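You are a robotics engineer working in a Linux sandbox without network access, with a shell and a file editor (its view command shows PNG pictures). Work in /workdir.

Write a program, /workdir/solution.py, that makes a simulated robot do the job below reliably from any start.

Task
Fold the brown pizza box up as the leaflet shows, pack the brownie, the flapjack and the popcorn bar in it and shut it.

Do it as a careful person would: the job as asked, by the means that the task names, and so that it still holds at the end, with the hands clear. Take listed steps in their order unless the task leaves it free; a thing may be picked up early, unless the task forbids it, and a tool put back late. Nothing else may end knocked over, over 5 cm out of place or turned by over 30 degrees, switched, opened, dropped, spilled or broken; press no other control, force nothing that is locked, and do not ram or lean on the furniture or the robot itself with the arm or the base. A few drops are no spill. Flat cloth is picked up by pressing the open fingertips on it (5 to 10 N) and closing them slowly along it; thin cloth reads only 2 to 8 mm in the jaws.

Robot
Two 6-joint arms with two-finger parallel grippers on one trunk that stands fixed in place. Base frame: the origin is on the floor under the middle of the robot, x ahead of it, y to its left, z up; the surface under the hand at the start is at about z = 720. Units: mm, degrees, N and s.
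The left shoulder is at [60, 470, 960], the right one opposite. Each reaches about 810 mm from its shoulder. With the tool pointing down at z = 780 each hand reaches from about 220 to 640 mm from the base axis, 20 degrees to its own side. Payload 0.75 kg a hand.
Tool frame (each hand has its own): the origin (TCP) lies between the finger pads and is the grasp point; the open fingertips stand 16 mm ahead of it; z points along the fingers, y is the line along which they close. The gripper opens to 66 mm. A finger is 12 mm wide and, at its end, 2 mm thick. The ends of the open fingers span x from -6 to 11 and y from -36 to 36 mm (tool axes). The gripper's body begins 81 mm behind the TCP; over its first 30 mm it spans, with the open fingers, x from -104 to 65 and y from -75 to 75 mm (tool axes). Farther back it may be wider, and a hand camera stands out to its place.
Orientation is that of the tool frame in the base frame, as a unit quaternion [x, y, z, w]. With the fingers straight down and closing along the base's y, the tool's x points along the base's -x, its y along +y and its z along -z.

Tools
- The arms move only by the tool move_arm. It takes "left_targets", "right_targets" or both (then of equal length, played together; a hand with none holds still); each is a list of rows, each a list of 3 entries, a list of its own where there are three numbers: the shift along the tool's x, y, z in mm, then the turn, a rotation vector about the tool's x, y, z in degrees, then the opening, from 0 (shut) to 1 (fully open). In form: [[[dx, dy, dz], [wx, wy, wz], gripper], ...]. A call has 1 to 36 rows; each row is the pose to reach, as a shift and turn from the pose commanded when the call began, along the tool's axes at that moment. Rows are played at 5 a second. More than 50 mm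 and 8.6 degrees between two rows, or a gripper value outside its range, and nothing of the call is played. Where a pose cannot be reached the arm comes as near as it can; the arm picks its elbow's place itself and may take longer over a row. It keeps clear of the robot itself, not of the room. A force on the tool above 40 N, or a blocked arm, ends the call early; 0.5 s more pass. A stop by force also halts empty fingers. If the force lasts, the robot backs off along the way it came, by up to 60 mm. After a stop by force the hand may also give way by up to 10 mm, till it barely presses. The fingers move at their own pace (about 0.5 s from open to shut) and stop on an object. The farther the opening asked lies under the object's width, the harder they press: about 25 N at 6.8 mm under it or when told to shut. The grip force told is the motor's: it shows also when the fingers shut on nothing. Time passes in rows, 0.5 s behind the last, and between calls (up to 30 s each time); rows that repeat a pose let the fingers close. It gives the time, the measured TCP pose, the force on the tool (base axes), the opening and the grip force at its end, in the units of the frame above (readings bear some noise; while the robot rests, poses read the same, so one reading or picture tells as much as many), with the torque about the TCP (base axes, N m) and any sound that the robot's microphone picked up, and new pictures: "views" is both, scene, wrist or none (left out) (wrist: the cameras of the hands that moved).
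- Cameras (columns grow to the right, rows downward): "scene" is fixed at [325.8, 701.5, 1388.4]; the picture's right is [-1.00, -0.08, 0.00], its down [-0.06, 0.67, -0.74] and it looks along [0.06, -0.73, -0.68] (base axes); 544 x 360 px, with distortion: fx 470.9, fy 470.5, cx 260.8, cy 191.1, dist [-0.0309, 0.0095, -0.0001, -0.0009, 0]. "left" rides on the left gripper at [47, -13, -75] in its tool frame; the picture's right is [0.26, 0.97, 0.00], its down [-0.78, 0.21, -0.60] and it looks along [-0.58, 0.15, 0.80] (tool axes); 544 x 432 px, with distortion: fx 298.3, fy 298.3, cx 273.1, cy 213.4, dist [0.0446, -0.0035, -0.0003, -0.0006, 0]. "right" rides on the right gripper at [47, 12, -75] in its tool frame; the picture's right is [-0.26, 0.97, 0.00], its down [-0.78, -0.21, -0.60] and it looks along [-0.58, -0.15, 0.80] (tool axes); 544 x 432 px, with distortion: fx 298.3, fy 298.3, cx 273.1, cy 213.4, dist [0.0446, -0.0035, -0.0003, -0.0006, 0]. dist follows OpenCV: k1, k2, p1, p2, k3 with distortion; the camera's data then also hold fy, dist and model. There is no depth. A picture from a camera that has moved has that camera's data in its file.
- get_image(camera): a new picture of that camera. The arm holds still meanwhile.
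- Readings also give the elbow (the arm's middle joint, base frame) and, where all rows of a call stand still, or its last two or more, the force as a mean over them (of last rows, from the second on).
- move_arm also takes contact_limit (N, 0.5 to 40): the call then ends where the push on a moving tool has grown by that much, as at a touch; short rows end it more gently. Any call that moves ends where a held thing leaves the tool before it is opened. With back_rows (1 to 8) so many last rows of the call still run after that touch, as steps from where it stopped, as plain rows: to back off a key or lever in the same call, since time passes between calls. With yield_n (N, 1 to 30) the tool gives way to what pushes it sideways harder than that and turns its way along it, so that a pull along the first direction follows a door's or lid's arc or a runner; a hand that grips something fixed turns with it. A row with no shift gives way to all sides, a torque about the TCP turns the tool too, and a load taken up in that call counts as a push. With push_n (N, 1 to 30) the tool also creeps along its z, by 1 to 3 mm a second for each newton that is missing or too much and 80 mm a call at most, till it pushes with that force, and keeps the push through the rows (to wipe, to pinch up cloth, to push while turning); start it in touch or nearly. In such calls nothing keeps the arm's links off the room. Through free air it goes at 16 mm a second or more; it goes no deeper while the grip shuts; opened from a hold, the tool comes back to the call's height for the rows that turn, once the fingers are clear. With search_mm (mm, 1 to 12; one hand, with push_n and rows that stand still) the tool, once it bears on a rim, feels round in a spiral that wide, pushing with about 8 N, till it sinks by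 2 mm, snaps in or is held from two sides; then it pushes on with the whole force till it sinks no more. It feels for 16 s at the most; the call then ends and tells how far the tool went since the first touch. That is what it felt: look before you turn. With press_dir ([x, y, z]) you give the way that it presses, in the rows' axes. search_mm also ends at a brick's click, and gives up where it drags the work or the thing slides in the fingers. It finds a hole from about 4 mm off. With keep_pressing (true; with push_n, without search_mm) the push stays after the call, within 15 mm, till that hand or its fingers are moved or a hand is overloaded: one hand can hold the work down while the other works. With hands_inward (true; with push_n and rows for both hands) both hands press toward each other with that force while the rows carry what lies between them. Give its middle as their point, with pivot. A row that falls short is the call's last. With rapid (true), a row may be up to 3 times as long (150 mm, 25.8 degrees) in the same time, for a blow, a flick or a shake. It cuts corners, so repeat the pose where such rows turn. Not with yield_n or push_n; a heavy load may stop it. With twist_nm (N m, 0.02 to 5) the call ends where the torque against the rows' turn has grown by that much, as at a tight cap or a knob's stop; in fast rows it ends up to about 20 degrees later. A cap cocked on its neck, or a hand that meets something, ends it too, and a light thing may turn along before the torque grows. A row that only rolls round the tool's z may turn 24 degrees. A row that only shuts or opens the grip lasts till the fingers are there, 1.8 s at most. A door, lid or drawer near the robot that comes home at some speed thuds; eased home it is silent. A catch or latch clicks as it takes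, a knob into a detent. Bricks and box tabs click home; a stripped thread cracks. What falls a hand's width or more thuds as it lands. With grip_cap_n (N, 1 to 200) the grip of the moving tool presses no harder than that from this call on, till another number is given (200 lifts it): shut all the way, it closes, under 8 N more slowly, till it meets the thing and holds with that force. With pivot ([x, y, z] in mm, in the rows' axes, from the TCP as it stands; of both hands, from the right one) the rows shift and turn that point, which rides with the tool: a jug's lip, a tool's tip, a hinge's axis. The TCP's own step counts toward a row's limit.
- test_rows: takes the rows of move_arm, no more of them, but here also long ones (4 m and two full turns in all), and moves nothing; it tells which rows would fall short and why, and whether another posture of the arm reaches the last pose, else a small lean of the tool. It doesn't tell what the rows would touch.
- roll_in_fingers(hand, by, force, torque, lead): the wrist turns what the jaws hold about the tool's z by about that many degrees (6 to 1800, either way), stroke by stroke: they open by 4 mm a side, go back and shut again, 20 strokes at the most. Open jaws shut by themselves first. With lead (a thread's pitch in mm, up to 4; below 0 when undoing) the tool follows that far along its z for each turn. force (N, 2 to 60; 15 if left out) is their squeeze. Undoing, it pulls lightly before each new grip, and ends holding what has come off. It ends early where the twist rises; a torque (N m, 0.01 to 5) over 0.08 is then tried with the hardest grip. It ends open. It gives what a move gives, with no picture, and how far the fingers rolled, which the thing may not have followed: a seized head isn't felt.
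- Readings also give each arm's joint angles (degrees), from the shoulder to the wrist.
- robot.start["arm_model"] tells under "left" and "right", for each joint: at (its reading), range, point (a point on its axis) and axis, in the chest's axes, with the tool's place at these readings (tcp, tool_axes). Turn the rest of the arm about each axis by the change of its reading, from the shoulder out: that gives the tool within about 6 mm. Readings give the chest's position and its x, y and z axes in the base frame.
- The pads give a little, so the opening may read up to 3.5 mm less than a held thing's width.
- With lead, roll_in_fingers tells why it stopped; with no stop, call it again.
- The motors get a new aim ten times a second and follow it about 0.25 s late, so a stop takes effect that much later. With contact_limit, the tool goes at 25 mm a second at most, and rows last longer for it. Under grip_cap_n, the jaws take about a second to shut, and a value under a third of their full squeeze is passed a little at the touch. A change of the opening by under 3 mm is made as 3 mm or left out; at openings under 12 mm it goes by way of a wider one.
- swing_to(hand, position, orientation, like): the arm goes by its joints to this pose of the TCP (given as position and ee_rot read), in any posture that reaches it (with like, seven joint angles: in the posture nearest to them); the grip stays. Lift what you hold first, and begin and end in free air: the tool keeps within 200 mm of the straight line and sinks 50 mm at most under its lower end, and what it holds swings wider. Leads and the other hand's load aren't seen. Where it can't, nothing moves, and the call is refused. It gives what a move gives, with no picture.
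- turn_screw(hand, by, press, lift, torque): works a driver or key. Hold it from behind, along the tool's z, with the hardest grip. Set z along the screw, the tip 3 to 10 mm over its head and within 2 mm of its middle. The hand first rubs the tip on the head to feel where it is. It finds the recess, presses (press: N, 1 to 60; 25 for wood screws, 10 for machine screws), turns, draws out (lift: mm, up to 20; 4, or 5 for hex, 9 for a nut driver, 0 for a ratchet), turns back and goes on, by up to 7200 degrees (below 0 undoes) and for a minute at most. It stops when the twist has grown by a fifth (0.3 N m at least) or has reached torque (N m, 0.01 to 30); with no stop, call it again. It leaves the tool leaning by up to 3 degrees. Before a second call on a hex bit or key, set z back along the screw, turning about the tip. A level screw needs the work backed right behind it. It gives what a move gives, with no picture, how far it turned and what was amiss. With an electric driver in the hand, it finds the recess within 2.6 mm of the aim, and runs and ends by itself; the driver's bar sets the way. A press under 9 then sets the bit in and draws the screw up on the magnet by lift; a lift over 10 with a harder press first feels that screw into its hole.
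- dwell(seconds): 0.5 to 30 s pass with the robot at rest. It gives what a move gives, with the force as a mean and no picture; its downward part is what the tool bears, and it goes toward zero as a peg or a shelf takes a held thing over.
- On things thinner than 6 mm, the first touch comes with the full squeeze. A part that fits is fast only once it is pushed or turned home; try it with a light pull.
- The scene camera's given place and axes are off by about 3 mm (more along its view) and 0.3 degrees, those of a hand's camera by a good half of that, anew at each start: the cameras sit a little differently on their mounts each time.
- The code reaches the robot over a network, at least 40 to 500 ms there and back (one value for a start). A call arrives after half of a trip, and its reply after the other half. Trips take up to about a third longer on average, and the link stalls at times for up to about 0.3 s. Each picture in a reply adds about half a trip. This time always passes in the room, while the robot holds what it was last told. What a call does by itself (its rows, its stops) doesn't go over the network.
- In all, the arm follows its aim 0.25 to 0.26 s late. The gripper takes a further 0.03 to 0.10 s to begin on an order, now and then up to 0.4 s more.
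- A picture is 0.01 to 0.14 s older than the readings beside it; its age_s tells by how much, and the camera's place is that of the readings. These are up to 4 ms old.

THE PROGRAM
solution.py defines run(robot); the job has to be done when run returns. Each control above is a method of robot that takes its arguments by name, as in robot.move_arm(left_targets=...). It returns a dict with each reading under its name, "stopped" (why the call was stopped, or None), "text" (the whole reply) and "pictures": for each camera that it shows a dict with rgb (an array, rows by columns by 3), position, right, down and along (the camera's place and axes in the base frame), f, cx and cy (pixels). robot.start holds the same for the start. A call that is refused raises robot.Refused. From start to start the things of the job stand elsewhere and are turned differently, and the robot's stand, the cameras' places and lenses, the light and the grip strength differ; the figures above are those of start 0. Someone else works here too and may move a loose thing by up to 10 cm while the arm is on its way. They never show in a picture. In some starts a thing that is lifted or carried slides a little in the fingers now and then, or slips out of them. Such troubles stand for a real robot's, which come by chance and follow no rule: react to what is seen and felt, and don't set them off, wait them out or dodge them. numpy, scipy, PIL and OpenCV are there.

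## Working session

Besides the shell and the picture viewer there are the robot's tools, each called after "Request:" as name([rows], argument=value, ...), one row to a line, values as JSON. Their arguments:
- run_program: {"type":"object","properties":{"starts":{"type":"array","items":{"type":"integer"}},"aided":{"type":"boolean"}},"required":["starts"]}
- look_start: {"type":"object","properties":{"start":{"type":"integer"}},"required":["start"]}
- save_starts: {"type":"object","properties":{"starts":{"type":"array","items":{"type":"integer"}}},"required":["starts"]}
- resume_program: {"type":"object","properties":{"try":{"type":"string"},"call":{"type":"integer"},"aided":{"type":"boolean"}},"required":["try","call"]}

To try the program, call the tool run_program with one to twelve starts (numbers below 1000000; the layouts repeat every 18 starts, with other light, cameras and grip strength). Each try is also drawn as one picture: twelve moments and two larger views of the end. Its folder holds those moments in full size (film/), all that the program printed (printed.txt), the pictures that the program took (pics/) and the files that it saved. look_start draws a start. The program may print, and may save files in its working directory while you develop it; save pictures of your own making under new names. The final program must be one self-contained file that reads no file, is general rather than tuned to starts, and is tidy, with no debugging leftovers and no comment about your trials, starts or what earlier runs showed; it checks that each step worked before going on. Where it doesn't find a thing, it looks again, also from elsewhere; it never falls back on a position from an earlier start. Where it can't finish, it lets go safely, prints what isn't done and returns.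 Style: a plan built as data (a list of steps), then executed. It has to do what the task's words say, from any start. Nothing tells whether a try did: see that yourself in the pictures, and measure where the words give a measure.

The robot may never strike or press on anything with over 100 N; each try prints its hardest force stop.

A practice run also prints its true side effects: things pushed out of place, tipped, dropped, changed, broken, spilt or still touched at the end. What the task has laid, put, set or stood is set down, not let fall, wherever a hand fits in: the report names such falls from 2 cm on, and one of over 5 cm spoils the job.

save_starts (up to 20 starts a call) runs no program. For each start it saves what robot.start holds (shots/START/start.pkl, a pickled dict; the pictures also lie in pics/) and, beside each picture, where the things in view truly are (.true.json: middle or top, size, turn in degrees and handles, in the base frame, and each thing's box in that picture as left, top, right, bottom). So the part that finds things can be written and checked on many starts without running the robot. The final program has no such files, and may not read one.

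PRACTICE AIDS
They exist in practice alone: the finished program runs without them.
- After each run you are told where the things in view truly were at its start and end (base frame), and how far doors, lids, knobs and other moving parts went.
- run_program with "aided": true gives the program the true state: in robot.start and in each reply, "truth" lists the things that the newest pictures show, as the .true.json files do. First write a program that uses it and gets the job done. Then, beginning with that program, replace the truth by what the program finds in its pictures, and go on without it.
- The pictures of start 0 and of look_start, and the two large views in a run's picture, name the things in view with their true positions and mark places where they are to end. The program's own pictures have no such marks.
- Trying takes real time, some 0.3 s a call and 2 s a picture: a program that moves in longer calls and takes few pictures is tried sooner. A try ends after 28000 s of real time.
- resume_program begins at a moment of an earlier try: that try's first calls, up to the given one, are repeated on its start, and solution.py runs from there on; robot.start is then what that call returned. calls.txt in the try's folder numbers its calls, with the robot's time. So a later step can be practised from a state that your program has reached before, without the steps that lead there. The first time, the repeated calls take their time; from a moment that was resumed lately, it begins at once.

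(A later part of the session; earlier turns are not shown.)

```bash
cd /workdir && cat src/p1_kin.py src/p2_box.py
```

```text
"""Folds the pizza box, packs the three bars and shuts the lid.

Lengths are in mm, forces in N; angles are in degrees, joint angles in radians.
"""
from collections import namedtuple
from itertools import product

import cv2
import numpy as np
from scipy.linalg import block_diag
from scipy.spatial import ConvexHull, cKDTree
from scipy.spatial.transform import Rotation

TABLE_Z = 720.0
HANDS = ("left", "right")


# ---------------------------------------------------------------- geometry

def vec(*values):
    return np.array(values, float)


def unit(v):
    return v / np.maximum(np.linalg.norm(v, axis=-1, keepdims=True), 1e-9)


def sin(angle):
    return np.sin(np.radians(angle))


def cos(angle):
    return np.cos(np.radians(angle))


def bearing(v):
    return np.degrees(np.arctan2(v[1], v[0]))


def spin(rotvec):
    """Rotation matrix of a rotation vector in radians."""
    return cv2.Rodrigues(np.asarray(rotvec, float))[0]


def turn(axis, angle):
    return spin(np.radians(angle) * np.asarray(axis, float))


def rotvec(matrix):
    return Rotation.from_matrix(matrix).as_rotvec()


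X, Y, Z = np.eye(3)


# -------------------------------------------------------------- kinematics

SHOULDER = {"left": vec(60, 470, 960), "right": vec(60, -470, 960)}
UPPER_ARM, FOREARM, HAND_LENGTH = vec(59.55, 0, 300), 300.0, 199.75
JOINT_SIGNS = {"left": vec(-1, 1, 1, -1, 1, -1), "right": np.ones(6)}
JOINT_LOW = np.radians([-170, -98, 24, -170, 8, -171])
JOINT_HIGH = np.radians([170, 68, 168, 170, 122, 171])
FULL_OPEN = 66.0


def chain(hand, q):
    """Tool position and rotation, and a point and an axis for each joint."""
    waist = spin(Z * q[0])
    fore = waist @ spin(Y * (q[1] + q[2]))
    rolled = fore @ spin(Z * q[3])
    rot = rolled @ spin(Y * q[4]) @ spin(Z * q[5])
    shoulder = SHOULDER[hand]
    elbow = shoulder + waist @ spin(Y * q[1]) @ UPPER_ARM
    wrist = elbow + FOREARM * fore[:, 2]
    points = np.array([shoulder, shoulder, elbow, wrist, wrist, wrist])
    axes = np.array([Z, waist[:, 1], waist[:, 1], fore[:, 2], rolled[:, 1], rot[:, 2]])
    return wrist + HAND_LENGTH * rot[:, 2], rot, points, axes


def forward(hand, q):
    return chain(hand, q)[:2]


def jacobian(hand, q, point=(0, 0, 0)):
    pos, rot, points, axes = chain(hand, q)
    return np.vstack([np.cross(axes, pos + rot @ point - points).T, axes.T])


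def inverse(hand, pos, rot):
    """Joint angles, with the elbow up, for one pose or many; a pose beyond reach gives a stretched arm."""
    x, y, z = (pos - HAND_LENGTH * rot[..., 2] - SHOULDER[hand]).T
    upper, crank = np.linalg.norm(UPPER_ARM), np.arctan2(UPPER_ARM[0], UPPER_ARM[2])
    bend = np.arccos(np.clip((x * x + y * y + z * z - upper ** 2 - FOREARM ** 2) / (2 * upper * FOREARM), -1, 1))
    waist = np.arctan2(y, x)
    pitch = np.arctan2(np.hypot(x, y), z) + bend - np.arctan2(FOREARM * np.sin(bend), upper + FOREARM * np.cos(bend))
    ahead, left, up = np.moveaxis(rot, (-2, -1), (0, 1))
    ahead, left = np.cos(waist) * ahead + np.sin(waist) * left, np.cos(waist) * left - np.sin(waist) * ahead
    under, along = np.cos(pitch) * ahead - np.sin(pitch) * up, np.sin(pitch) * ahead + np.cos(pitch) * up
    return vec(waist, pitch - bend - crank, bend + crank, np.arctan2(left[2], under[2]),
               np.arccos(np.clip(along[2], -1, 1)), np.arctan2(along[1], -along[0])).T


def within_limits(q):
    return bool(np.all(q >= JOINT_LOW) and np.all(q <= JOINT_HIGH))


def read_joints(reply, hand):
    """The joint readings, sharpened with the finer reading of the tool's pose."""
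    q = np.radians(np.delete(reply[hand + "_joint angles"], 2)) * JOINT_SIGNS[hand]
    pos, rot = forward(hand, q)
    read_rot = Rotation.from_quat(reply[hand + "_ee_rot"]).as_matrix()
    noise = np.repeat([0.1, 7e-4], 3)
    error = np.r_[reply[hand + "_position"] - pos, rotvec(read_rot @ rot.T)] / noise
    jac = jacobian(hand, q) / noise[:, None]
    return q + np.linalg.solve(jac.T @ jac + np.eye(6) / 6e-4 ** 2, jac.T @ error)


# ----------------------------------------------------------- the box's shape
# Box frame: origin on the table under the middle of the bottom, u across the
# box, v toward the lid, z up. "near" is the side at +u, "far" the one at -u.

CARD = 3.0
SIDE_U, EAR_V, WALL_V, WALL = 86.5, 88.2, 91.6, 49.2
LID_V, FLAP_V, WING_U = 140.9, 313.8, 82.5


def mirrored(half):
    return half + [(-u, v) for u, v in half[::-1]]


def panel_table():
    """Name, parent and outline of each panel; the outline's last side is its hinge."""
    rows = [
        ("bottom", None, mirrored([(SIDE_U, -WALL_V), (SIDE_U, WALL_V)])),
        ("front", "bottom", mirrored([(SIDE_U, -WALL_V), (SIDE_U, -140.6)])),
        ("top", "front", mirrored([(83.0, -140.6), (83.0, -147.5)])),
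        ("inner", "top", mirrored([(82.5, -147.5), (82.5, -192.7)])),
        ("back", "bottom", mirrored([(SIDE_U, WALL_V), (SIDE_U, LID_V)])),
        ("lid", "back", mirrored([(WING_U, LID_V), (WING_U, FLAP_V)])),
        ("flap", "lid", mirrored([(76.0, FLAP_V), (66.0, 352.5)])),
    ]
    for side, sign in (("near", 1), ("far", -1)):
        for name, parent, outline in (
                (" side", "bottom", [(SIDE_U, -EAR_V), (135.7, -EAR_V), (135.7, EAR_V), (SIDE_U, EAR_V)]),
                (" front ear", side + " side", [(88.8, -EAR_V), (88.8, -147), (123, -147), (134, -127), (134, -EAR_V)]),
                (" back ear", side + " side", [(88.8, EAR_V), (88.8, 143.6), (123, 143.6), (134, 124), (134, EAR_V)]),
                (" wing", "lid", [(WING_U, 145), (100, 157), (112, 172), (121, 191), (121, 296), (WING_U, 310)])):
            rows.append((side + name, parent, [(sign * u, v) for u, v in outline]))
    return rows


class Panel:
    def __init__(self, name, parent, outline):
        self.name, self.parent = name, parent
        self.corners = np.array([(u, v, CARD / 2) for u, v in outline])
        outward = unit(np.cross(np.roll(self.corners, -1, 0) - self.corners, Z))
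        self.outward = outward * np.sign(outward[0] @ (self.corners[0] - self.corners.mean(0)))
        self.axis = np.cross(Z, self.outward[-1])


PANELS = [Panel(*row) for row in panel_table()]
INDEX = {panel.name: i for i, panel in enumerate(PANELS)}
PARENT = np.array([INDEX.get(panel.parent, 0) for panel in PANELS])
CARRIES = np.linalg.matrix_power(np.eye(len(PANELS)) + np.eye(len(PANELS))[PARENT].T, 3) > 0
SLOTS = [((sign * 30, v), (sign * 66, v), out) for sign in (1, -1) for v, out in ((-87.0, Y), (-82.2, -Y))]


class Box:
    """The box's place (x, y, yaw) followed by the angle of each hinge."""
    SIZE = 2 + len(PANELS)

    def __init__(self, state):
        self.state = np.array(state, float)
        self.yaw = self.state[2]
        self.origin, self.axes = vec(*self.state[:2], TABLE_Z), turn(Z, self.yaw)
        rots, shifts = [self.axes], [self.origin]
        for panel, parent, angle in zip(PANELS[1:], PARENT[1:], self.state[3:]):
            rots.append(rots[parent] @ turn(panel.axis, angle))
            shifts.append(shifts[parent] + (rots[parent] - rots[-1]) @ panel.corners[0])
        self.rots, self.shifts = np.array(rots), np.array(shifts)

    def __getitem__(self, name):
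        return self.state[2 + INDEX[name]]

    def folded(self, angles):
        state = self.state.copy()
        for name, angle in angles.items():
            state[2 + INDEX[name]] = angle
        return Box(state)

    def to_base(self, point):
        return self.origin + np.asarray(point, float) @ self.axes.T

    def to_box(self, point):
        return (point - self.origin) @ self.axes

    def on_panel(self, name, u, v, above=0.0):
        """Where the blank's point (u, v) now lies, in the box frame."""
        i = INDEX[name]
        return self.to_box(self.rots[i] @ vec(u, v, CARD / 2 + above) + self.shifts[i])

    def corners(self, name):
        i = INDEX[name]
        return PANELS[i].corners @ self.rots[i].T + self.shifts[i]

    def hides(self, eye, points):
        """Which of the points lie behind a panel, seen from the eye."""
        hidden = np.zeros(len(points), bool)
        distance = np.linalg.norm(points - eye, axis=1)
        for panel, rot, shift in zip(PANELS, self.rots, self.shifts):
            start, ends = (eye - shift) @ rot, (points - shift) @ rot
            share = (CARD / 2 - start[2]) / (ends[:, 2] - start[2] + 1e-9)
            hits = start + share[:, None] * (ends - start)
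            inside = (((hits[:, None] - panel.corners) * panel.outward).sum(2) < 1.0).all(1)
            hidden |= inside & (share > 0) & ((1 - share) * distance > 0) & (abs(ends[:, 2] - CARD / 2) > CARD)
        return hidden


class Strokes:
    """The box's cut edges and creases, divided into short straight strokes."""
    LENGTH, SAMPLES = 17.0, 9

    def __init__(self):
        sides = [(0, vec(*a, CARD / 2), vec(*b, CARD / 2), out, False) for a, b, out in SLOTS]
        for i, panel in enumerate(PANELS):
            children = [child for child in PANELS if child.parent == panel.name]
            for k, (a, b, out) in enumerate(zip(panel.corners, np.roll(panel.corners, -1, 0), panel.outward)):
                if not any(child.outward[-1] @ out < -0.999 for child in children):
                    sides.append((i, a, b, out, k == len(panel.corners) - 1))
        rows = []
        for i, a, b, out, crease in sides:
            count = round(np.linalg.norm(b - a) / self.LENGTH)
            for k in range(count):
                shares = (k + np.linspace(0.08, 0.92, self.SAMPLES)) / count
                rows.append((i, a + shares[:, None] * (b - a), out, crease))
        self.panel, self.points, self.outward, self.crease = map(np.array, zip(*rows))

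    def seen_from(self, box, eye):
        """Both rims of each stroke in its panel's frame, and which strokes show as dark lines."""
        sight = np.einsum("nij,ni->nj", box.rots[self.panel], eye - box.shifts[self.panel]) - self.points.mean(1)
        face = np.sign(sight[:, 2])
        cut_shows = ((sight * self.outward).sum(1) > 0) & ~self.crease
        bend = np.r_[0, box.state[3:]][self.panel]
        inset = np.where(self.crease & (face > 0), np.tan(np.radians(np.clip(bend, 0, 120)) / 2), 0)
        upper = self.points + (CARD / 2 * (face[:, None] * Z - inset[:, None] * self.outward))[:, None]
        lower = upper - (CARD * face * cut_shows)[:, None, None] * Z
        return np.stack([upper, lower], 1), self.crease & (abs(bend) < 25)

    def place(self, box, rims, chosen):
        panel = self.panel[chosen]
        return np.einsum("nij,nabj->nabi", box.rots[panel], rims[chosen]) + box.shifts[panel][:, None, None]


STROKES = Strokes()
```

```bash
cd /workdir && cat src/p5_rig.py src/p6_plan.py
```

```text
# ---------------------------------------------------------- moving the arms

JOINT_FRICTION = np.radians([0.22, 0.65, 0.45, 0.15, 0.15, 0.35])
JOINT_STIFFNESS = vec(85, 360, 290, 85, 50, 10.4) * 1000
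FRICTION_TORQUE = vec(0.6, 2.0, 2.8, 0, 0, 0) * 1000
MOST_ROWS, MOST_READ_FORCE = 36, 30.0


class Trouble(Exception):
    """A move or a step did not go as planned."""


class Pose:
    """A true pose of a tool, the opening of its jaws and the force that it is to exert."""

    def __init__(self, pos, rot, opening, push=(0, 0, 0)):
        self.pos, self.rot, self.opening, self.push = pos, rot, opening, np.asarray(push, float)

    @staticmethod
    def at(box, tip, rot, opening, push=(0, 0, 0)):
        """The pose with the point between the fingertips at `tip`; all is given in the box frame."""
        return Pose(box.to_base(tip - rot @ TIP), box.axes @ rot, opening, box.axes @ push)

    def but(self, shift=(0, 0, 0), opening=None, push=None):
        return Pose(self.pos + shift, self.rot, self.opening if opening is None else opening,
                    self.push if push is None else push)

    def toward(self, other, share):
        return Pose(self.pos + share * (other.pos - self.pos), self.rot @ spin(share * rotvec(self.rot.T @ other.rot)),
                    self.opening + share * (other.opening - self.opening), self.push + share * (other.push - self.push))

    def rows_to(self, other, pace):
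        angle = np.degrees(np.linalg.norm(rotvec(self.rot.T @ other.rot)))
        return int(max(np.linalg.norm(other.pos - self.pos) / pace, angle / min(2 + pace / 4, 6.5),
                       np.linalg.norm(other.push - self.push) / 5)) + 1


class Arm:
    """Turns true poses into commands, allowing for reading errors, friction and the joints' softness."""

    def __init__(self, hand, tracker, reply):
        self.hand, self.tracker, self.most_force = hand, tracker, MOST_READ_FORCE
        self.droop = np.radians([0, 1.0, 0, 0, 0.2, 0])
        self.restart(reply, FULL_OPEN)

    def measured(self, reply):
        true = self.tracker.true_joints(self.hand, read_joints(reply, self.hand))
        return Pose(*forward(self.hand, true), reply[self.hand + "_grip_width"])

    def restart(self, reply, opening):
        self.joints, self.sense = read_joints(reply, self.hand), np.zeros(6)
        self.command = forward(self.hand, self.joints)
        self.pose = self.measured(reply).but(opening=opening)

    def stopped(self, reply):
        self.most_force = max(self.most_force - 2, 22)
        self.restart(reply, self.pose.opening)

    def readings_for(self, pose):
        return inverse(self.hand, pose.pos, pose.rot) - self.tracker.true_joints(self.hand, 0)

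    def reaches(self, pose):
        return within_limits(self.readings_for(pose))

    def leeway(self, poses):
        """Degrees to the nearest limit of a joint along these poses."""
        pos, rot = np.array([pose.pos for pose in poses]), np.array([pose.rot for pose in poses])
        q = inverse(self.hand, pos.reshape(-1, 3), rot.reshape(-1, 3, 3)).reshape(*pos.shape[:-1], 6)
        q = np.unwrap(q - self.tracker.true_joints(self.hand, 0), axis=0)
        return np.degrees(np.minimum(q - JOINT_LOW, JOINT_HIGH - q).min((0, -1)))

    def swing(self, start, goal):
        """The way to the goal along which all joints turn evenly."""
        a, b = (inverse(self.hand, pose.pos, pose.rot) for pose in (start, goal))
        shares = np.linspace(0, 1, int(np.degrees(abs(b - a).max()) / 12) + 2)[1:]
        return [Pose(*forward(self.hand, a + share * (b - a)), goal.opening) for share in shares]

    def rows(self, poses):
        start, axes = self.command
        rows = []
        for self.pose in poses:
            joints = self.readings_for(self.pose)
            self.sense = np.clip(self.sense + (joints - self.joints) / np.radians(0.15), -1, 1)
            self.joints = joints
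            levers, push = jacobian(self.hand, joints, TIP)[:3].T, self.pose.push
            drag = np.linalg.pinv(levers) @ (self.sense * FRICTION_TORQUE)
            while np.linalg.norm(push + drag) > self.most_force and np.linalg.norm(push) > 10:
                push = 0.95 * push
            give = levers @ push / JOINT_STIFFNESS
            pos, rot = self.command = forward(self.hand, joints - self.droop + self.sense * JOINT_FRICTION + give)
            rows.append([((pos - start) @ axes).tolist(), np.degrees(rotvec(axes.T @ rot)).tolist(),
                         float(np.clip(self.pose.opening / FULL_OPEN, 0, 1))])
        return rows

    def learn(self, reply):
        """Called at rest in free air: what the joints still lack is asked for from now on."""
        self.droop += 0.8 * (read_joints(reply, self.hand) - self.joints)


class Rig:
    """Both arms and the cameras."""

    def __init__(self, robot):
        self.robot, self.reply = robot, robot.start
        self.tracker = Tracker({hand: measure_mount(View(hand, robot.start)) for hand in HANDS})
        self.arms = {hand: Arm(hand, self.tracker, robot.start) for hand in HANDS}

    def measured(self, hand):
        return self.arms[hand].measured(self.reply)

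    def move(self, paths, pace=30.0, hold=0, free=False, **options):
        """Plays a list of poses for each hand; the k-th poses of both are reached together."""
        poses = {hand: [self.arms[hand].pose] for hand in paths}
        for k in range(max(map(len, paths.values()))):
            legs = {hand: (poses[hand][-1], path[min(k, len(path) - 1)]) for hand, path in paths.items()}
            count = max(a.rows_to(b, pace) for a, b in legs.values())
            for hand, (a, b) in legs.items():
                poses[hand] += [a.toward(b, (i + 1) / count) for i in range(count)]
        poses = {hand: path[1:] + path[-1:] * hold for hand, path in poses.items()}
        for hand, path in poses.items():
            if not all(map(self.arms[hand].reaches, path)):
                raise Trouble(f"the {hand} arm does not reach")
        total = max(map(len, poses.values()))
        for first in range(0, total, MOST_ROWS):
            targets = {hand + "_targets": self.arms[hand].rows(path[first:first + MOST_ROWS])
                       for hand, path in poses.items()}
            quiet = {"views": "none"} if first + MOST_ROWS < total else {}
            self.reply = self.robot.move_arm(**targets, **{**options, **quiet})
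            if self.reply["stopped"] or "short" in self.reply["text"]:
                for hand in paths:
                    self.arms[hand].stopped(self.reply)
                raise Trouble(f"a move was cut short ({self.reply['stopped']})")
        if free:
            for hand in paths:
                if not self.arms[hand].pose.push.any():
                    self.arms[hand].learn(self.reply)

    def settle(self, hand):
        """Rows count from the last command, so this gives the arm one that is known exactly."""
        pos, rot = self.arms[hand].command
        self.reply = self.robot.swing_to(hand=hand, position=pos.tolist(),
                                         orientation=Rotation.from_matrix(rot).as_quat().tolist())

    def views(self, *cameras):
        """These cameras' pictures, from the last reply if it has them."""
        replies = [self.reply if name in self.reply.get("pictures", {}) else self.robot.get_image(camera=name)
                   for name in cameras]
        return [self.tracker.prepare(View(name, {**self.reply, **reply})) for name, reply in zip(cameras, replies)]


# ------------------------------------------------- keeping clear of things

def fill(corners, step):
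    """Points spread over a flat convex polygon and along its rim."""
    rim = np.vstack([np.linspace(a, b, int(np.linalg.norm(b - a) / step) + 1, endpoint=False)
                     for a, b in zip(corners, np.roll(corners, -1, 0))])
    middle = rim.mean(0)
    rings = int(np.linalg.norm(rim - middle, axis=1).min() / (1.5 * step))
    return np.vstack([rim] + [middle + (k + 0.5) / (rings + 0.5) * (rim[::2] - middle) for k in range(rings)])


def wires(shape, step=20.0):
    """Points along the lines that join a shape's corners."""
    return np.vstack([np.linspace(a, b, int(np.linalg.norm(b - a) / step) + 2)
                      for i, a in enumerate(shape) for b in shape[:i] if np.isclose(a, b).sum() == 2] + [shape])


PANEL_POINTS = [fill(panel.corners, 15) for panel in PANELS]
BODY_BLOCKS = np.array([(shape.min(0), shape.max(0)) for shape in hand_shapes(0)[2:]])
BODY_POINTS = np.unique(np.vstack([wires(shape) for shape in hand_shapes(0)[2:]]), axis=0)
FINGER_FACES = np.unique(ConvexHull(finger_shape(1, 0)).equations.round(4), axis=0)
PLATFORM = fill(np.array([(x, y, 835) for x, y in ((130, -560), (190, -560), (190, 560), (130, 560))]), 18)


def box_points(box):
    return np.vstack([points @ rot.T + shift for points, rot, shift in zip(PANEL_POINTS, box.rots, box.shifts)])


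def arm_points(hand, pose):
    _, _, joints, axes = chain(hand, inverse(hand, pose.pos, pose.rot))
    around = 40 * np.array([axes[1], np.cross(axes[1], axes[3])])
    forearm = np.linspace(joints[2], joints[3], 8)[:, None] + np.vstack([around, -around])
    local = np.vstack([BODY_POINTS, *hand_shapes(pose.opening)[:2]])
    return np.vstack([pose.pos + local @ pose.rot.T, *forearm])


def clearance(hand, pose, points, fingers=True):
    """The distance, up to 60 mm, between the points and the arm in this pose."""
    local = (points - pose.pos) @ pose.rot
    local = local[(abs(local - (-23, 0, -100)) < (150, 136, 176)).all(1)]
    outside = np.maximum(np.maximum(BODY_BLOCKS[:, :1] - local, local - BODY_BLOCKS[:, 1:]), 0)
    gap = np.sqrt((outside ** 2).sum(2).min(initial=3600))
    if fingers:
        local[:, 1] = abs(local[:, 1]) - pose.opening / 2
        gap = (local @ FINGER_FACES[:, :3].T + FINGER_FACES[:, 3]).max(1).min(initial=gap)
    elbow, wrist = chain(hand, inverse(hand, pose.pos, pose.rot))[2][2:4]
    high = points[points[:, 2] > wrist[2] - 100] - wrist
    along = np.clip(high @ (elbow - wrist) / FOREARM ** 2, 0, 1)
    return (np.linalg.norm(high - along[:, None] * (elbow - wrist), axis=1) - 45).min(initial=gap)


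def some(poses):
    return poses[:2] + poses[:1:-max(len(poses) // 7, 1)][::-1]


class Room:
    """What stands around the box: points to keep the arms from, and the table that it takes up."""

    def __init__(self, surfaces, last_y):
        self.points, self.last_y = np.vstack([PLATFORM, *surfaces]), last_y
        fence = np.linspace((0, last_y - 110, 0), (900, last_y - 110, 0), 90)
        self.taken = cKDTree(np.vstack([fence, *surfaces])[:, :2])

    def gaps(self, box, places):
        """How far the box would lie from other things in each of these places."""
        outline = np.vstack([box.corners(panel.name) for panel in PANELS])
        outline = fill(box.to_box(outline[ConvexHull(outline[:, :2]).vertices]), 20)
        points = np.array([(outline @ turn(Z, yaw).T)[:, :2] + (x, y) for x, y, yaw in places])
        return self.taken.query(points, distance_upper_bound=30)[0].min(1)

    def ease(self, arm, poses, card, other=(), least=-np.inf):
        """How freely the arm takes these poses; from 1 on it has all the room that it should have."""
        ease = arm.leeway(poses) / 6
        for pose in some(poses):
            if ease <= least:
                break
            ease = min(ease, clearance(arm.hand, pose, self.points) / 10, (pose.pos[1] - self.last_y) / 10,
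                       clearance(arm.hand, pose, card, fingers=False) / 6,
                       ((BODY_POINTS @ pose.rot[2]).min() + pose.pos[2] - TABLE_Z) / 10,
                       clearance(arm.hand, pose, other) / 30 if len(other) else ease)
        return ease


def raised(hand, pose, height):
    """The pose lifted to at least this height, and drawn in if that takes it beyond reach."""
    pose = pose.but(Z * max(TABLE_Z + height - pose.pos[2], 0), push=(0, 0, 0))
    while inverse(hand, pose.pos, pose.rot)[2] < JOINT_LOW[2] + np.radians(5):
        pose = pose.but(5 * unit(SHOULDER[hand] - pose.pos) * (1, 1, 0))
    return pose


def route(arm, goal, points):
    """A way through free air to the goal, or None."""
    ends = np.array([arm.pose.pos, goal.pos])
    needed = np.array([clearance(arm.hand, pose, points) for pose in (arm.pose, goal)]) - 4
    for height in (0, 120, 180, 250, 330):
        start, end = raised(arm.hand, arm.pose, height), raised(arm.hand, goal, height)
        for stops in ([start, end], [start, parked(arm.hand), end]):
            way = [start] + [pose for a, b in zip(stops, stops[1:]) for pose in arm.swing(a, b)] + [goal]
            poses = (a.toward(b, share) for a, b in zip([arm.pose] + way, way)
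                     for share in np.linspace(0, 1, a.rows_to(b, 25) + 1)[1:])
            if all(arm.reaches(pose) and clearance(arm.hand, pose, points)
                   > min(25, *(needed + 0.2 * np.maximum(np.linalg.norm(ends - pose.pos, axis=1) - 60, 0)))
                   for pose in poses):
                return way
    return None


def hand_rot(closing, lean=0.0, toward=0.0):
    """Fingers down and closing along one bearing, the hand then leaning toward another."""
    y = vec(cos(closing), sin(closing), 0)
    return turn(vec(-sin(toward), cos(toward), 0), lean) @ np.column_stack([np.cross(Z, y), y, -Z])


def parked(hand):
    if hand == "left":
        return Pose(vec(310, 300, 960), hand_rot(15), FULL_OPEN)
    return Pose(vec(330, -480, 1000), hand_rot(165), FULL_OPEN)
```

```bash
cd /workdir && cat src/p7_fold.py
```

```text
# -------------------------------------------------------------- manoeuvres

def rest_angle(bent):
    """The angle that a crease springs back to."""
    return max(0.6 * (bent - 14), 0)


def bend_for(rest):
    return 14 + rest / 0.6


Way = namedtuple("Way", "ease hand how hold")
OWN_SIDE = {"left": -90, "right": 90}


def between(keys, step):
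    """Rows of angles that lead from key to key, by at most this step."""
    keys = np.array(keys, float)
    return np.vstack([keys[0]] + [np.linspace(a, b, int(np.ceil(abs(b - a).max() / step)) + 1)[1:]
                                  for a, b in zip(keys, keys[1:])])


def slide(box, place):
    """The box on its way to another place (x, y, yaw)."""
    return [Box(np.r_[stage / (1, 1, 6), box.state[3:]])
            for stage in between(np.array([box.state[:3], place]) * (1, 1, 6), 25)]


def letting_go(hand, pose):
    loose = pose.but(push=(0, 0, 0))
    up = raised(hand, loose.but(opening=30), 105)
    return [loose, loose.but(2 * Z), loose.but(2 * Z, opening=30), up, up.but(opening=FULL_OPEN)]


def other_hand(hand):
    return HANDS[hand == "left"]


class Manoeuvre:
    """A piece of work for one hand, which can be done in several ways.

    choices() lists the ways, best first; poses() gives the poses of one of them, beginning with the
    one from which the hand looks. All but the first `away` of them go with the box.
    """
    tries, away = 6, 0

    def holder(self, hand):
        """How this other hand holds the box meanwhile, if it has to."""
        return None


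class Pin(Manoeuvre):
    """Shut fingers pin the bottom to the table."""

    def __init__(self, hand, places):
        self.hand, self.places = hand, places

    def choices(self, box):
        away = OWN_SIDE[self.hand]
        for place, lean, off, closing in product(self.places, (20, 34), (0, 35, -35), (90, -90, 0, 180)):
            yield self.hand, (vec(*place, CARD), hand_rot(away + off + closing, lean, away + off))

    def poses(self, box, place, rot):
        down = Pose.at(box, place, rot, 0)
        return [down.but(92 * Z, opening=FULL_OPEN), down.but(17 * Z), down, down.but(push=-18 * Z)]

    def perform(self, job, hand, how):
        _, above, *down = self.poses(job.box, *how)
        job.rig.move({hand: [above]}, pace=15, free=True)
        job.rig.move({hand: down}, pace=6)


class Clamp(Manoeuvre):
    """The fingers take a standing side by its rim, and lean it out so that its ears clear the floor."""
    LEANING = 81.0

    def __init__(self, hands, sides):
        self.hands, self.sides = hands, sides

    def choices(self, box):
        for lean, v, hand, side, closing in product((15, 30, 42), (50, 15), self.hands, self.sides, (0, 180)):
            yield hand, (side, v * sin(OWN_SIDE[hand]), hand_rot(closing, lean, OWN_SIDE[hand]))

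    def poses(self, box, side, v, rot):
        sign = np.sign(PANELS[INDEX[side]].corners[0, 0])
        rot = turn(Y, sign * (86 - box[side])) @ rot
        grip = Pose.at(box, box.on_panel(side, sign * (SIDE_U + 35), v), rot, 0)
        return [grip.but(65 * Z, opening=FULL_OPEN), grip.but(opening=36), grip]

    def perform(self, job, hand, how):
        _, around, grip = self.poses(job.box, *how)
        leaning = self.poses(job.box.folded({how[0]: min(job.box[how[0]], self.LEANING)}), *how)[-1]
        job.rig.move({hand: [around]}, pace=15, free=True)
        job.rig.move({hand: [grip, grip.but(push=-10 * Z), leaning.but(push=-10 * Z)]})


class Carry(Clamp):
    """Slides the box over the table by a standing side."""

    def __init__(self, sides, place):
        super().__init__(HANDS[::-1], sides)
        self.place = place

    def poses(self, box, *how):
        return super().poses(box, *how) + [Clamp.poses(self, stage, *how)[-1].but(Z) for stage in slide(box, self.place)]

    def perform(self, job, hand, how):
        _, around, *way = self.poses(job.box, *how)
        job.rig.move({hand: [around]}, pace=15, free=True)
        job.rig.move({hand: way}, pace=12)
        job.rig.tracker.expect(slide(job.box, self.place)[-1], [0])
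        job.finish(hand, letting_go(hand, way[-1]), {})


class Look(Manoeuvre):
    """Aims a hand's camera at a point, about along a bearing, with the fingertips at a given height."""

    def __init__(self, hand, target, height, toward):
        self.hand, self.target, self.height, self.toward = hand, target, height, toward

    def choices(self, box):
        home = bearing(SHOULDER[self.hand] - self.target)
        for lean, off in product((0, 20, 35), (0, 30, -30, 60, -60, 100, -100)):
            yield self.hand, (hand_rot(self.toward + off + 90, lean, home),)

    def poses(self, box, rot):
        sight = rot @ (-0.5, 0, 1)
        return [Pose(self.target + sight * self.height / sight[2] - rot @ TIP, rot, FULL_OPEN)]


class Drag(Manoeuvre):
    """Both open fingertips press on the bottom and slide the box over the table."""
    PRESS = 13.0

    def __init__(self, place):
        self.place = place

    def choices(self, box):
        for lean, hand, v, off, closing in product((0, 22), HANDS[::-1], (0, 40, -40), (0, 35, -35), (90, -90)):
            yield hand, (v, hand_rot(OWN_SIDE[hand] + off + closing, lean, OWN_SIDE[hand] + off))

    def poses(self, box, v, rot):
        return ([Pose.at(box, vec(0, v, 90), rot, FULL_OPEN)]
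                + [Pose.at(stage, vec(0, v, CARD), rot, FULL_OPEN) for stage in slide(box, self.place)])

    def perform(self, job, hand, how):
        _, *way = self.poses(job.box, *how)
        job.rig.move({hand: [way[0].but(12 * Z)]}, pace=15, free=True)
        job.rig.move({hand: [way[0], way[0].but(push=-self.PRESS * Z)]}, pace=6, hold=1)
        job.rig.move({hand: [b.but(push=self.PRESS * (0.4 * unit(b.pos - a.pos) - Z)) for a, b in zip(way, way[1:])]},
                     pace=10)
        job.rig.tracker.expect(slide(job.box, self.place)[-1], [0])
        job.finish(hand, [way[-1].but(push=-self.PRESS * Z), way[-1], raised(hand, way[-1], 150)], {})


class Crease(Manoeuvre):
    """One fingertip pins the card behind a crease. The hand rolls about it and closes, so that the
    other finger takes the panel's edge up and over. Each stroke leaves the panel standing higher."""
    tries = 14
    TILTS, ROLL, PRESS, FLAT = (2.0, 2.0, 1.5, 2.6), 35.0, 20.0, 8.0

    def __init__(self, hinges, wanted):
        self.hinges, self.wanted, self.tilts = hinges, wanted, list(self.TILTS)
        first, last = (PANELS[INDEX[hinges[k]]] for k in (0, -1))
        self.out = -first.outward[-1]
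        reach = (last.corners - first.corners[0]) @ self.out
        self.width = reach.max()
        self.middle = last.corners[reach > self.width - 1].mean(0) - self.width * self.out + CARD / 2 * Z

    def angle(self, box):
        return sum(box[name] for name in self.hinges)

    def done(self, job):
        return self.angle(job.box) >= self.wanted

    def stroke(self, start):
        """How far behind the crease the pin stands, and the panel's angle, the roll and the opening in turn."""
        flat, start = start < self.FLAT, start if start > 4 else 0
        behind = FULL_OPEN - (4.5 if self.width > 45 else 6) - self.width * (cos(start) + 0.03 * sin(start))
        behind, roll, stages = min(behind, self.width + 10), -self.tilts[0], []
        end = 120 if start < 52 else 172 if start < 80 else 179
        for angle in start + np.r_[0, 0.9, 1.8, 2.7, 5.5, 9, np.linspace(13, end - start, int(end - start) // 6)]:
            along, outward = vec(cos(angle), sin(angle)), vec(sin(angle), -cos(angle))
            edge = vec(behind, -CARD / 2) + CARD / 2 * outward + self.width * along
            if not stages:
                depth = edge @ (-sin(roll), cos(roll)) if start < 45 else 14
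            if not stages or angle < 84 + max(roll for _, roll, _ in stages):
                if stages and angle - roll > 55 and depth > 10:
                    depth -= 0.55 * (angle - stages[-1][0])
                roll = np.clip(bearing(edge) - np.degrees(np.arcsin(depth / np.linalg.norm(edge))), roll, self.ROLL)
                opening, depth = edge @ (cos(roll), sin(roll)), edge @ (-sin(roll), cos(roll))
                stages.append((angle, roll, opening - 0.1 * depth))
                if roll >= self.ROLL - 3 * flat and angle - roll < 47:
                    break
            else:
                tip = edge - depth * along
                stages.append((angle, bearing(tip), np.linalg.norm(tip)))
        return behind, stages

    def choices(self, box):
        for along, hand, flip in product((0, 20, -20, 40, -40), HANDS[::-1], (1, -1)):
            if len(self.hinges) == 1 or abs(along) <= 20:
                yield hand, (along, flip)

    def pose(self, box, how, behind, roll, opening):
        along, flip = how
        sideways = np.cross(Z, self.out)
        rot = turn(sideways, -roll) @ np.column_stack([flip * sideways, flip * self.out, -Z])
        pin = self.middle + along * sideways - behind * self.out
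        return Pose.at(box, pin + opening / 2 * flip * rot[:, 1], rot, opening)

    def poses(self, box, *how):
        behind, stages = self.stroke(self.angle(box))
        down = self.pose(box, how, behind, -self.tilts[0], FULL_OPEN)
        return ([down.but(Z * (35 + self.width * sin(min(self.angle(box), 90)))), down]
                + [self.pose(box, how, behind, roll, opening) for _, roll, opening in stages[4:]])

    def perform(self, job, hand, how):
        box, rig, start = job.box, job.rig, self.angle(job.box)
        behind, stages = self.stroke(start)
        down, out = self.poses(box, *how)[1], box.axes @ self.out
        self.tilts.append(self.tilts.pop(0))
        wedging = max(unit((SHOULDER[hand] - down.pos)[:2]) @ out[:2], 0) / self.ROLL

        def pressed(angle, roll, opening, squeeze):
            """An arm that rolls away from its shoulder presses harder of itself."""
            inward = np.interp(angle, (25, 60, 140, 170), (0, 4, 5, 0)) if start >= self.FLAT else -0.12 * max(roll, 0)
            return self.pose(box, how, behind, roll, opening).but(
                0, max(opening - squeeze, 0), (11 * wedging * roll - self.PRESS) * Z - inward * out)

        rig.move({hand: [down.but(12 * Z)]}, pace=15, free=True)
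        rig.move({hand: [down, down.but(push=-self.PRESS * Z)]}, pace=6, hold=1)
        squeeze = FULL_OPEN if start < self.FLAT else 12 if start < 45 else 4
        if start < 45:
            rig.move({hand: [down.but(0, opening, -self.PRESS * Z) for opening in [max(stages[0][2] - squeeze, 0)] * 2]
                      + [pressed(*stage, squeeze) for stage in stages[:4]]}, grip_cap_n=6)
        if self.FLAT <= start < 45:
            squeeze = np.clip(stages[3][2] - rig.measured(hand).opening + 3, 1, 9)
        rig.move({hand: [pressed(*stage, squeeze) for stage in stages[3 * (start < 45):]]},
                 pace=6, hold=20 * (start > 75), grip_cap_n=12)
        width = rig.measured(hand).opening
        behind -= (stages[-1][2] - width) / 2
        back = [(roll, opening + 4) for angle, roll, opening in stages[::-2] if angle > 121] or [(stages[-1][1], width)]
        back = [self.pose(box, how, behind, *stage).but(push=8 * (wedging * stage[0] - 1) * Z)
                for stage in between(back + [(back[-1][0] - 5, FULL_OPEN)], 9)]
        rig.arms[hand].pose.opening = back[0].opening = width + 4
        most = max(start, rest_angle(stages[-1][0])) + (45 if start < self.FLAT else 20)
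        job.finish(hand, back + [back[-1].but(45 * Z, push=(0, 0, 0)), down.but(110 * Z)],
                   {name: (box[name] - 6, most) for name in self.hinges})


class Sweep(Manoeuvre):
    """A finger takes a panel round its crease, well past the angle that it is to keep."""

    def __init__(self, name, wanted):
        self.name, self.wanted = name, wanted
        self.side, self.signs = PANELS[INDEX[name]].parent, np.sign(PANELS[INDEX[name]].corners[0, :2])

    def done(self, job):
        return job.box[self.name] >= self.wanted

    def perform(self, job, hand, how):
        start = job.box[self.name]
        above, *way = self.poses(job.box, *how)
        job.rig.move({hand: [above.but(opening=way[0].opening)] * 2 + way[:1]}, pace=15, free=True)
        self.overbend(job.rig, hand, way, start)
        back = [pose.but(push=(0, 0, 0)) for pose in way[:-9:-1]]
        up = raised(hand, back[-1], 90)
        job.finish(hand, back + [up, raised(hand, up.but(opening=FULL_OPEN), 130)], {self.name: (start - 6, 105)})


class Side(Sweep):
    """The outer finger of the open hand lifts a side by its raised edge and pulls it over."""

    def holder(self, hand):
        return Pin(hand, [(-u * self.signs[0], v * sin(OWN_SIDE[hand])) for u, v in ((20, 25), (40, 45), (20, 65))])

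    def choices(self, box):
        for tilt, hand, lean, v, closing in product((10, 0), HANDS[::-1], (10, 25), (25, 50, 0), (180, 0)):
            rot = turn(Y, tilt * self.signs[0]) @ hand_rot(closing, lean, OWN_SIDE[hand])
            yield hand, (v * sin(OWN_SIDE[hand]), rot)

    def poses(self, box, v, rot):
        out, start, poses = self.signs[0] * X, box[self.name], []
        finger = FULL_OPEN / 2 * rot[:, 1] * np.sign(rot[:, 1] @ out)
        for angle in np.linspace(start, 147 if start < 75 else 150, 15):
            along, inward = cos(angle) * out + sin(angle) * Z, cos(angle) * Z - sin(angle) * out
            edge = SIDE_U * out + vec(0, v, CARD / 2) + WALL * along - CARD / 2 * inward
            depth = np.interp(angle, (50, 90, 147), (np.clip(WALL * sin(start) - 3 - 0.1 * (angle - start), 5, 15), 15, 11))
            tip = edge - depth * (cos(max(angle, 76)) * out + sin(max(angle, 76)) * Z)
            push = np.interp(angle - start, (0, 15, 90), (0, 4, 7)) * inward - 2 * (angle < 50) * along
            poses.append(Pose.at(box, tip - finger, rot, FULL_OPEN, push - np.interp(angle, (125, 144), (0, 12)) * Z))
        before = poses[0].but(14 * box.axes @ out, push=(0, 0, 0))
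        return [before.but(55 * Z), before] + poses

    def overbend(self, rig, hand, way, start):
        """The ears resist the last degrees, so the finger's height is corrected, and the crease given time."""
        rig.move({hand: way}, pace=8, hold=1)
        for rows in (3, 30):
            lack = np.clip((way[-1].pos - rig.measured(hand).pos)[2], -4, 4)
            rig.move({hand: [rig.arms[hand].pose.but(1.3 * lack * Z)]}, hold=rows)


class Ear(Sweep):
    """Shut fingers sweep an ear round until it nearly touches its side."""

    def holder(self, hand):
        return Clamp([hand], [self.side])

    def choices(self, box):
        hand = "left" if self.signs[1] < 0 else "right"
        for lean, off, closing in product((8, 20, 30), (0, 40, -40), (90, -90, 0, 180)):
            yield hand, (hand_rot(OWN_SIDE[hand] + off + closing, lean, OWN_SIDE[hand] + off),)

    def poses(self, box, rot):
        section = (block((-11, 13), (-12, 12), [-6]) - TIP) @ rot.T
        poses = []
        for angle in np.linspace(box[self.name] - 16, bend_for(self.wanted + 7), 14):
            stage = box.folded({self.name: angle, self.side: min(box[self.side], Clamp.LEANING)})
            rim, face = (stage.on_panel(self.name, *self.signs * (134, EAR_V + 30), above) for above in (0, 1))
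            inward = face - rim
            tip = rim + 22 * rot[:, 2]
            tip -= inward * (max((section @ inward).max(), 4) + (tip - rim) @ inward + CARD / 2)
            poses.append(Pose.at(box, tip, rot, 0, inward * 1.5 * bool(poses)))
        return [poses[0].but(60 * Z, opening=FULL_OPEN)] + poses

    def overbend(self, rig, hand, way, start):
        rig.move({hand: way}, pace=8, hold=25 if start > 65 else 5)


class Lock(Manoeuvre):
    """One finger lifts the front and pushes the inner wall over and down, the other backs the front
    wall; a squeeze of the double wall then sends the tabs home."""
    HINGES = ("front", "top", "inner")

    def holder(self, hand):
        return Pin(hand, [(u, 45) for u in (0, 35, -35)])

    def done(self, job):
        return sum(job.box[name] for name in self.HINGES) > 250

    def choices(self, box):
        for pitch, u, flip in product((0, 12, 24), (0, 20, -20), (90, -90)):
            yield "left", (u, flip, pitch)

    def poses(self, box, u, flip, pitch):
        start = [box[name] for name in self.HINGES]
        keys = np.maximum([start, (12, 26, 12), (58, 45, 14), (88, 45, 14), (88, 88, 22), (90, 90, 90)], start)
        poses, first_depth = [], np.clip(box.on_panel("inner", u, -192.7)[2] - 5, 4, 15)
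        for angles in between(keys, 7):
            stage, slope = box.folded(dict(zip(self.HINGES, angles))), angles.sum()
            lean = np.interp(slope, (205, 265), (28, 0))
            rot = turn(X, lean) @ hand_rot(flip, pitch)
            face = max(slope, 115 - lean)
            depth = np.interp(slope, (70, 130), (first_depth, 15))
            tip = stage.on_panel("inner", u, -192.7, -CARD / 2) - depth * vec(0, -cos(face), sin(face))
            backing = (tip[1] + WALL_V + CARD / 2) / cos(lean) + np.interp(slope, (170, 200, 232), (60, 16, 3))
            opening = min(np.interp(slope, (50, 130), (0, 60)), backing if slope > 170 else 60)
            tip -= (opening / 2 + 2 * (slope < 170)) * vec(0, cos(lean), sin(lean))
            push = np.interp(slope, (50, 150, 210, 270), (3, 3, 6, 0)) * vec(0, sin(np.clip(slope, 80, 180)), cos(slope))
            poses.append(Pose.at(box, tip, rot, opening, push))
        before = poses[0].but(-12 * box.axes[:, 1], push=(0, 0, 0))
        return [before.but(60 * Z, opening=FULL_OPEN), before] + poses

    def perform(self, job, hand, how):
        rig = job.rig
        above, before, *way = self.poses(job.box, *how)
        rig.move({hand: [above.but(opening=before.opening)] * 3 + [before]}, pace=15, free=True, grip_cap_n=200)
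        rig.move({hand: way}, pace=6)
        squeeze = way[-1].but(opening=0, push=(0, 0, 0))
        rig.move({hand: [squeeze]}, hold=5)
        loose = squeeze.but(opening=30)
        job.finish(hand, [loose] * 3 + [raised(hand, loose, 100), raised(hand, loose.but(opening=FULL_OPEN), 130)],
                   {name: (10, 95) for name in self.HINGES})


class Lid(Manoeuvre):
    """The outer finger of the open hand takes the lid's far edge along the arc of its two creases."""

    def __init__(self, wanted, arc):
        self.wanted, self.arc = wanted, arc

    def holder(self, hand):
        return Pin(hand, [(u, v) for v, u in product((-20, -35), (0, 35))]) if self.wanted < 90 else None

    def done(self, job):
        return job.box["back"] + job.box["lid"] >= self.wanted

    def choices(self, box):
        for tilt, pitch, u, flip in product((10, 20), (0, 15), (0, 25), (90, -90)):
            yield "right", (u, turn(X, -tilt) @ hand_rot(flip, pitch))

    def poses(self, box, u, rot):
        start = vec(box["back"], box["lid"])
        depth = min(box.on_panel("lid", u, FLAP_V)[2] - 5, 22)
        keys = np.maximum(self.arc if depth > 6 else [(0, 48)], np.minimum(start + 14 * (depth > 6), (80, 88)))
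        finger, poses = FULL_OPEN / 2 * rot[:, 1] * np.sign(rot[1, 1]), []
        for back, lid in between([start, *keys], 4):
            slope = back + lid
            overlap = np.interp(slope, (45, 70), (3, 0)) if depth > 6 else 4
            edge = box.folded({"back": back, "lid": lid}).on_panel("lid", u, FLAP_V + CARD / 2 - overlap, -CARD / 2)
            tip = edge - depth * turn(X, max(slope, 75) if depth > 6 else slope + 90)[:, 1]
            push = turn(X, slope) @ (0, -overlap, np.interp(slope, (172, 180), (1, 9)))
            poses.append(Pose.at(box, tip - finger, rot, FULL_OPEN, push))
        before = poses[0].but(14 * box.axes @ turn(X, max(start.sum() - 90, 0))[:, 1], push=(0, 0, 0))
        return [before.but(55 * Z), before] + poses

    def perform(self, job, hand, how):
        _, before, *way = self.poses(job.box, *how)
        job.rig.move({hand: [before]}, pace=15, free=True)
        job.rig.move({hand: way}, pace=9, hold=5)
        back = [pose.but(push=(0, 0, 0)) for pose in way[:-min(len(way), 13):-2]]
        job.finish(hand, back + [back[-1].but(50 * Z)], {"back": (0, 92), "lid": (0, 95)})


class Pack(Manoeuvre):
    """Takes a bar gently by its long sides and sets it down across the box."""
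    away = 2
    GRIP, OPEN, TIP_HEIGHT = 4.0, 58.0, 10.0

    def __init__(self, name, v):
        self.name, self.v, self.bar = name, v, None

    def done(self, job):
        self.bar = job.bars[self.name]
        return bool(np.all(abs(job.box.to_box(self.bar.corners) - (0, 3, 15)) < (76, 78, 20)))

    def choices(self, box):
        for roll, pitch, hand, take, put in product((0, 10, 18), (0, 15, -15, 25, -25), HANDS, (0, 180), (0, 180)):
            if roll == 0 or self.v > 0:
                yield hand, (hand_rot(90, pitch), turn(Z, take), turn(X, roll) @ turn(Z, put))

    def poses(self, box, rot, take, put):
        grasp = Pose.at(self.bar, self.TIP_HEIGHT * Z, take @ rot, self.OPEN)
        foot = vec(0, self.v, CARD + BAR[1] / 2 * abs(put[2, 1]))
        down = Pose.at(box, foot + self.TIP_HEIGHT * put[:, 2], put @ rot, 0)
        return [grasp.but(75 * Z, opening=FULL_OPEN), grasp, down.but(80 * Z), down]

    def perform(self, job, hand, how):
        rig = job.rig
        _, grasp, over, down = self.poses(job.box, *how)
        rig.move({hand: [grasp.but(25 * Z)]}, pace=15, free=True)
        rig.move({hand: [grasp]}, pace=8)
        rig.move({hand: [grasp.but(opening=0)]}, hold=5, grip_cap_n=self.GRIP)
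        up = grasp.but(85 * Z, opening=0)
        rig.move({hand: [up] + rig.arms[hand].swing(up, over)}, pace=20, free=True)
        rig.move({hand: [down.but(25 * Z)]}, pace=15, free=True)
        rig.move({hand: [down, down.but(push=-1.5 * Z)]}, pace=6)
        loose = down.but(opening=BAR[1] + 6)
        job.finish(hand, [loose] * 4 + [loose.but(-60 * loose.rot[:, 2]), over.but(40 * Z, opening=FULL_OPEN)], {})
```

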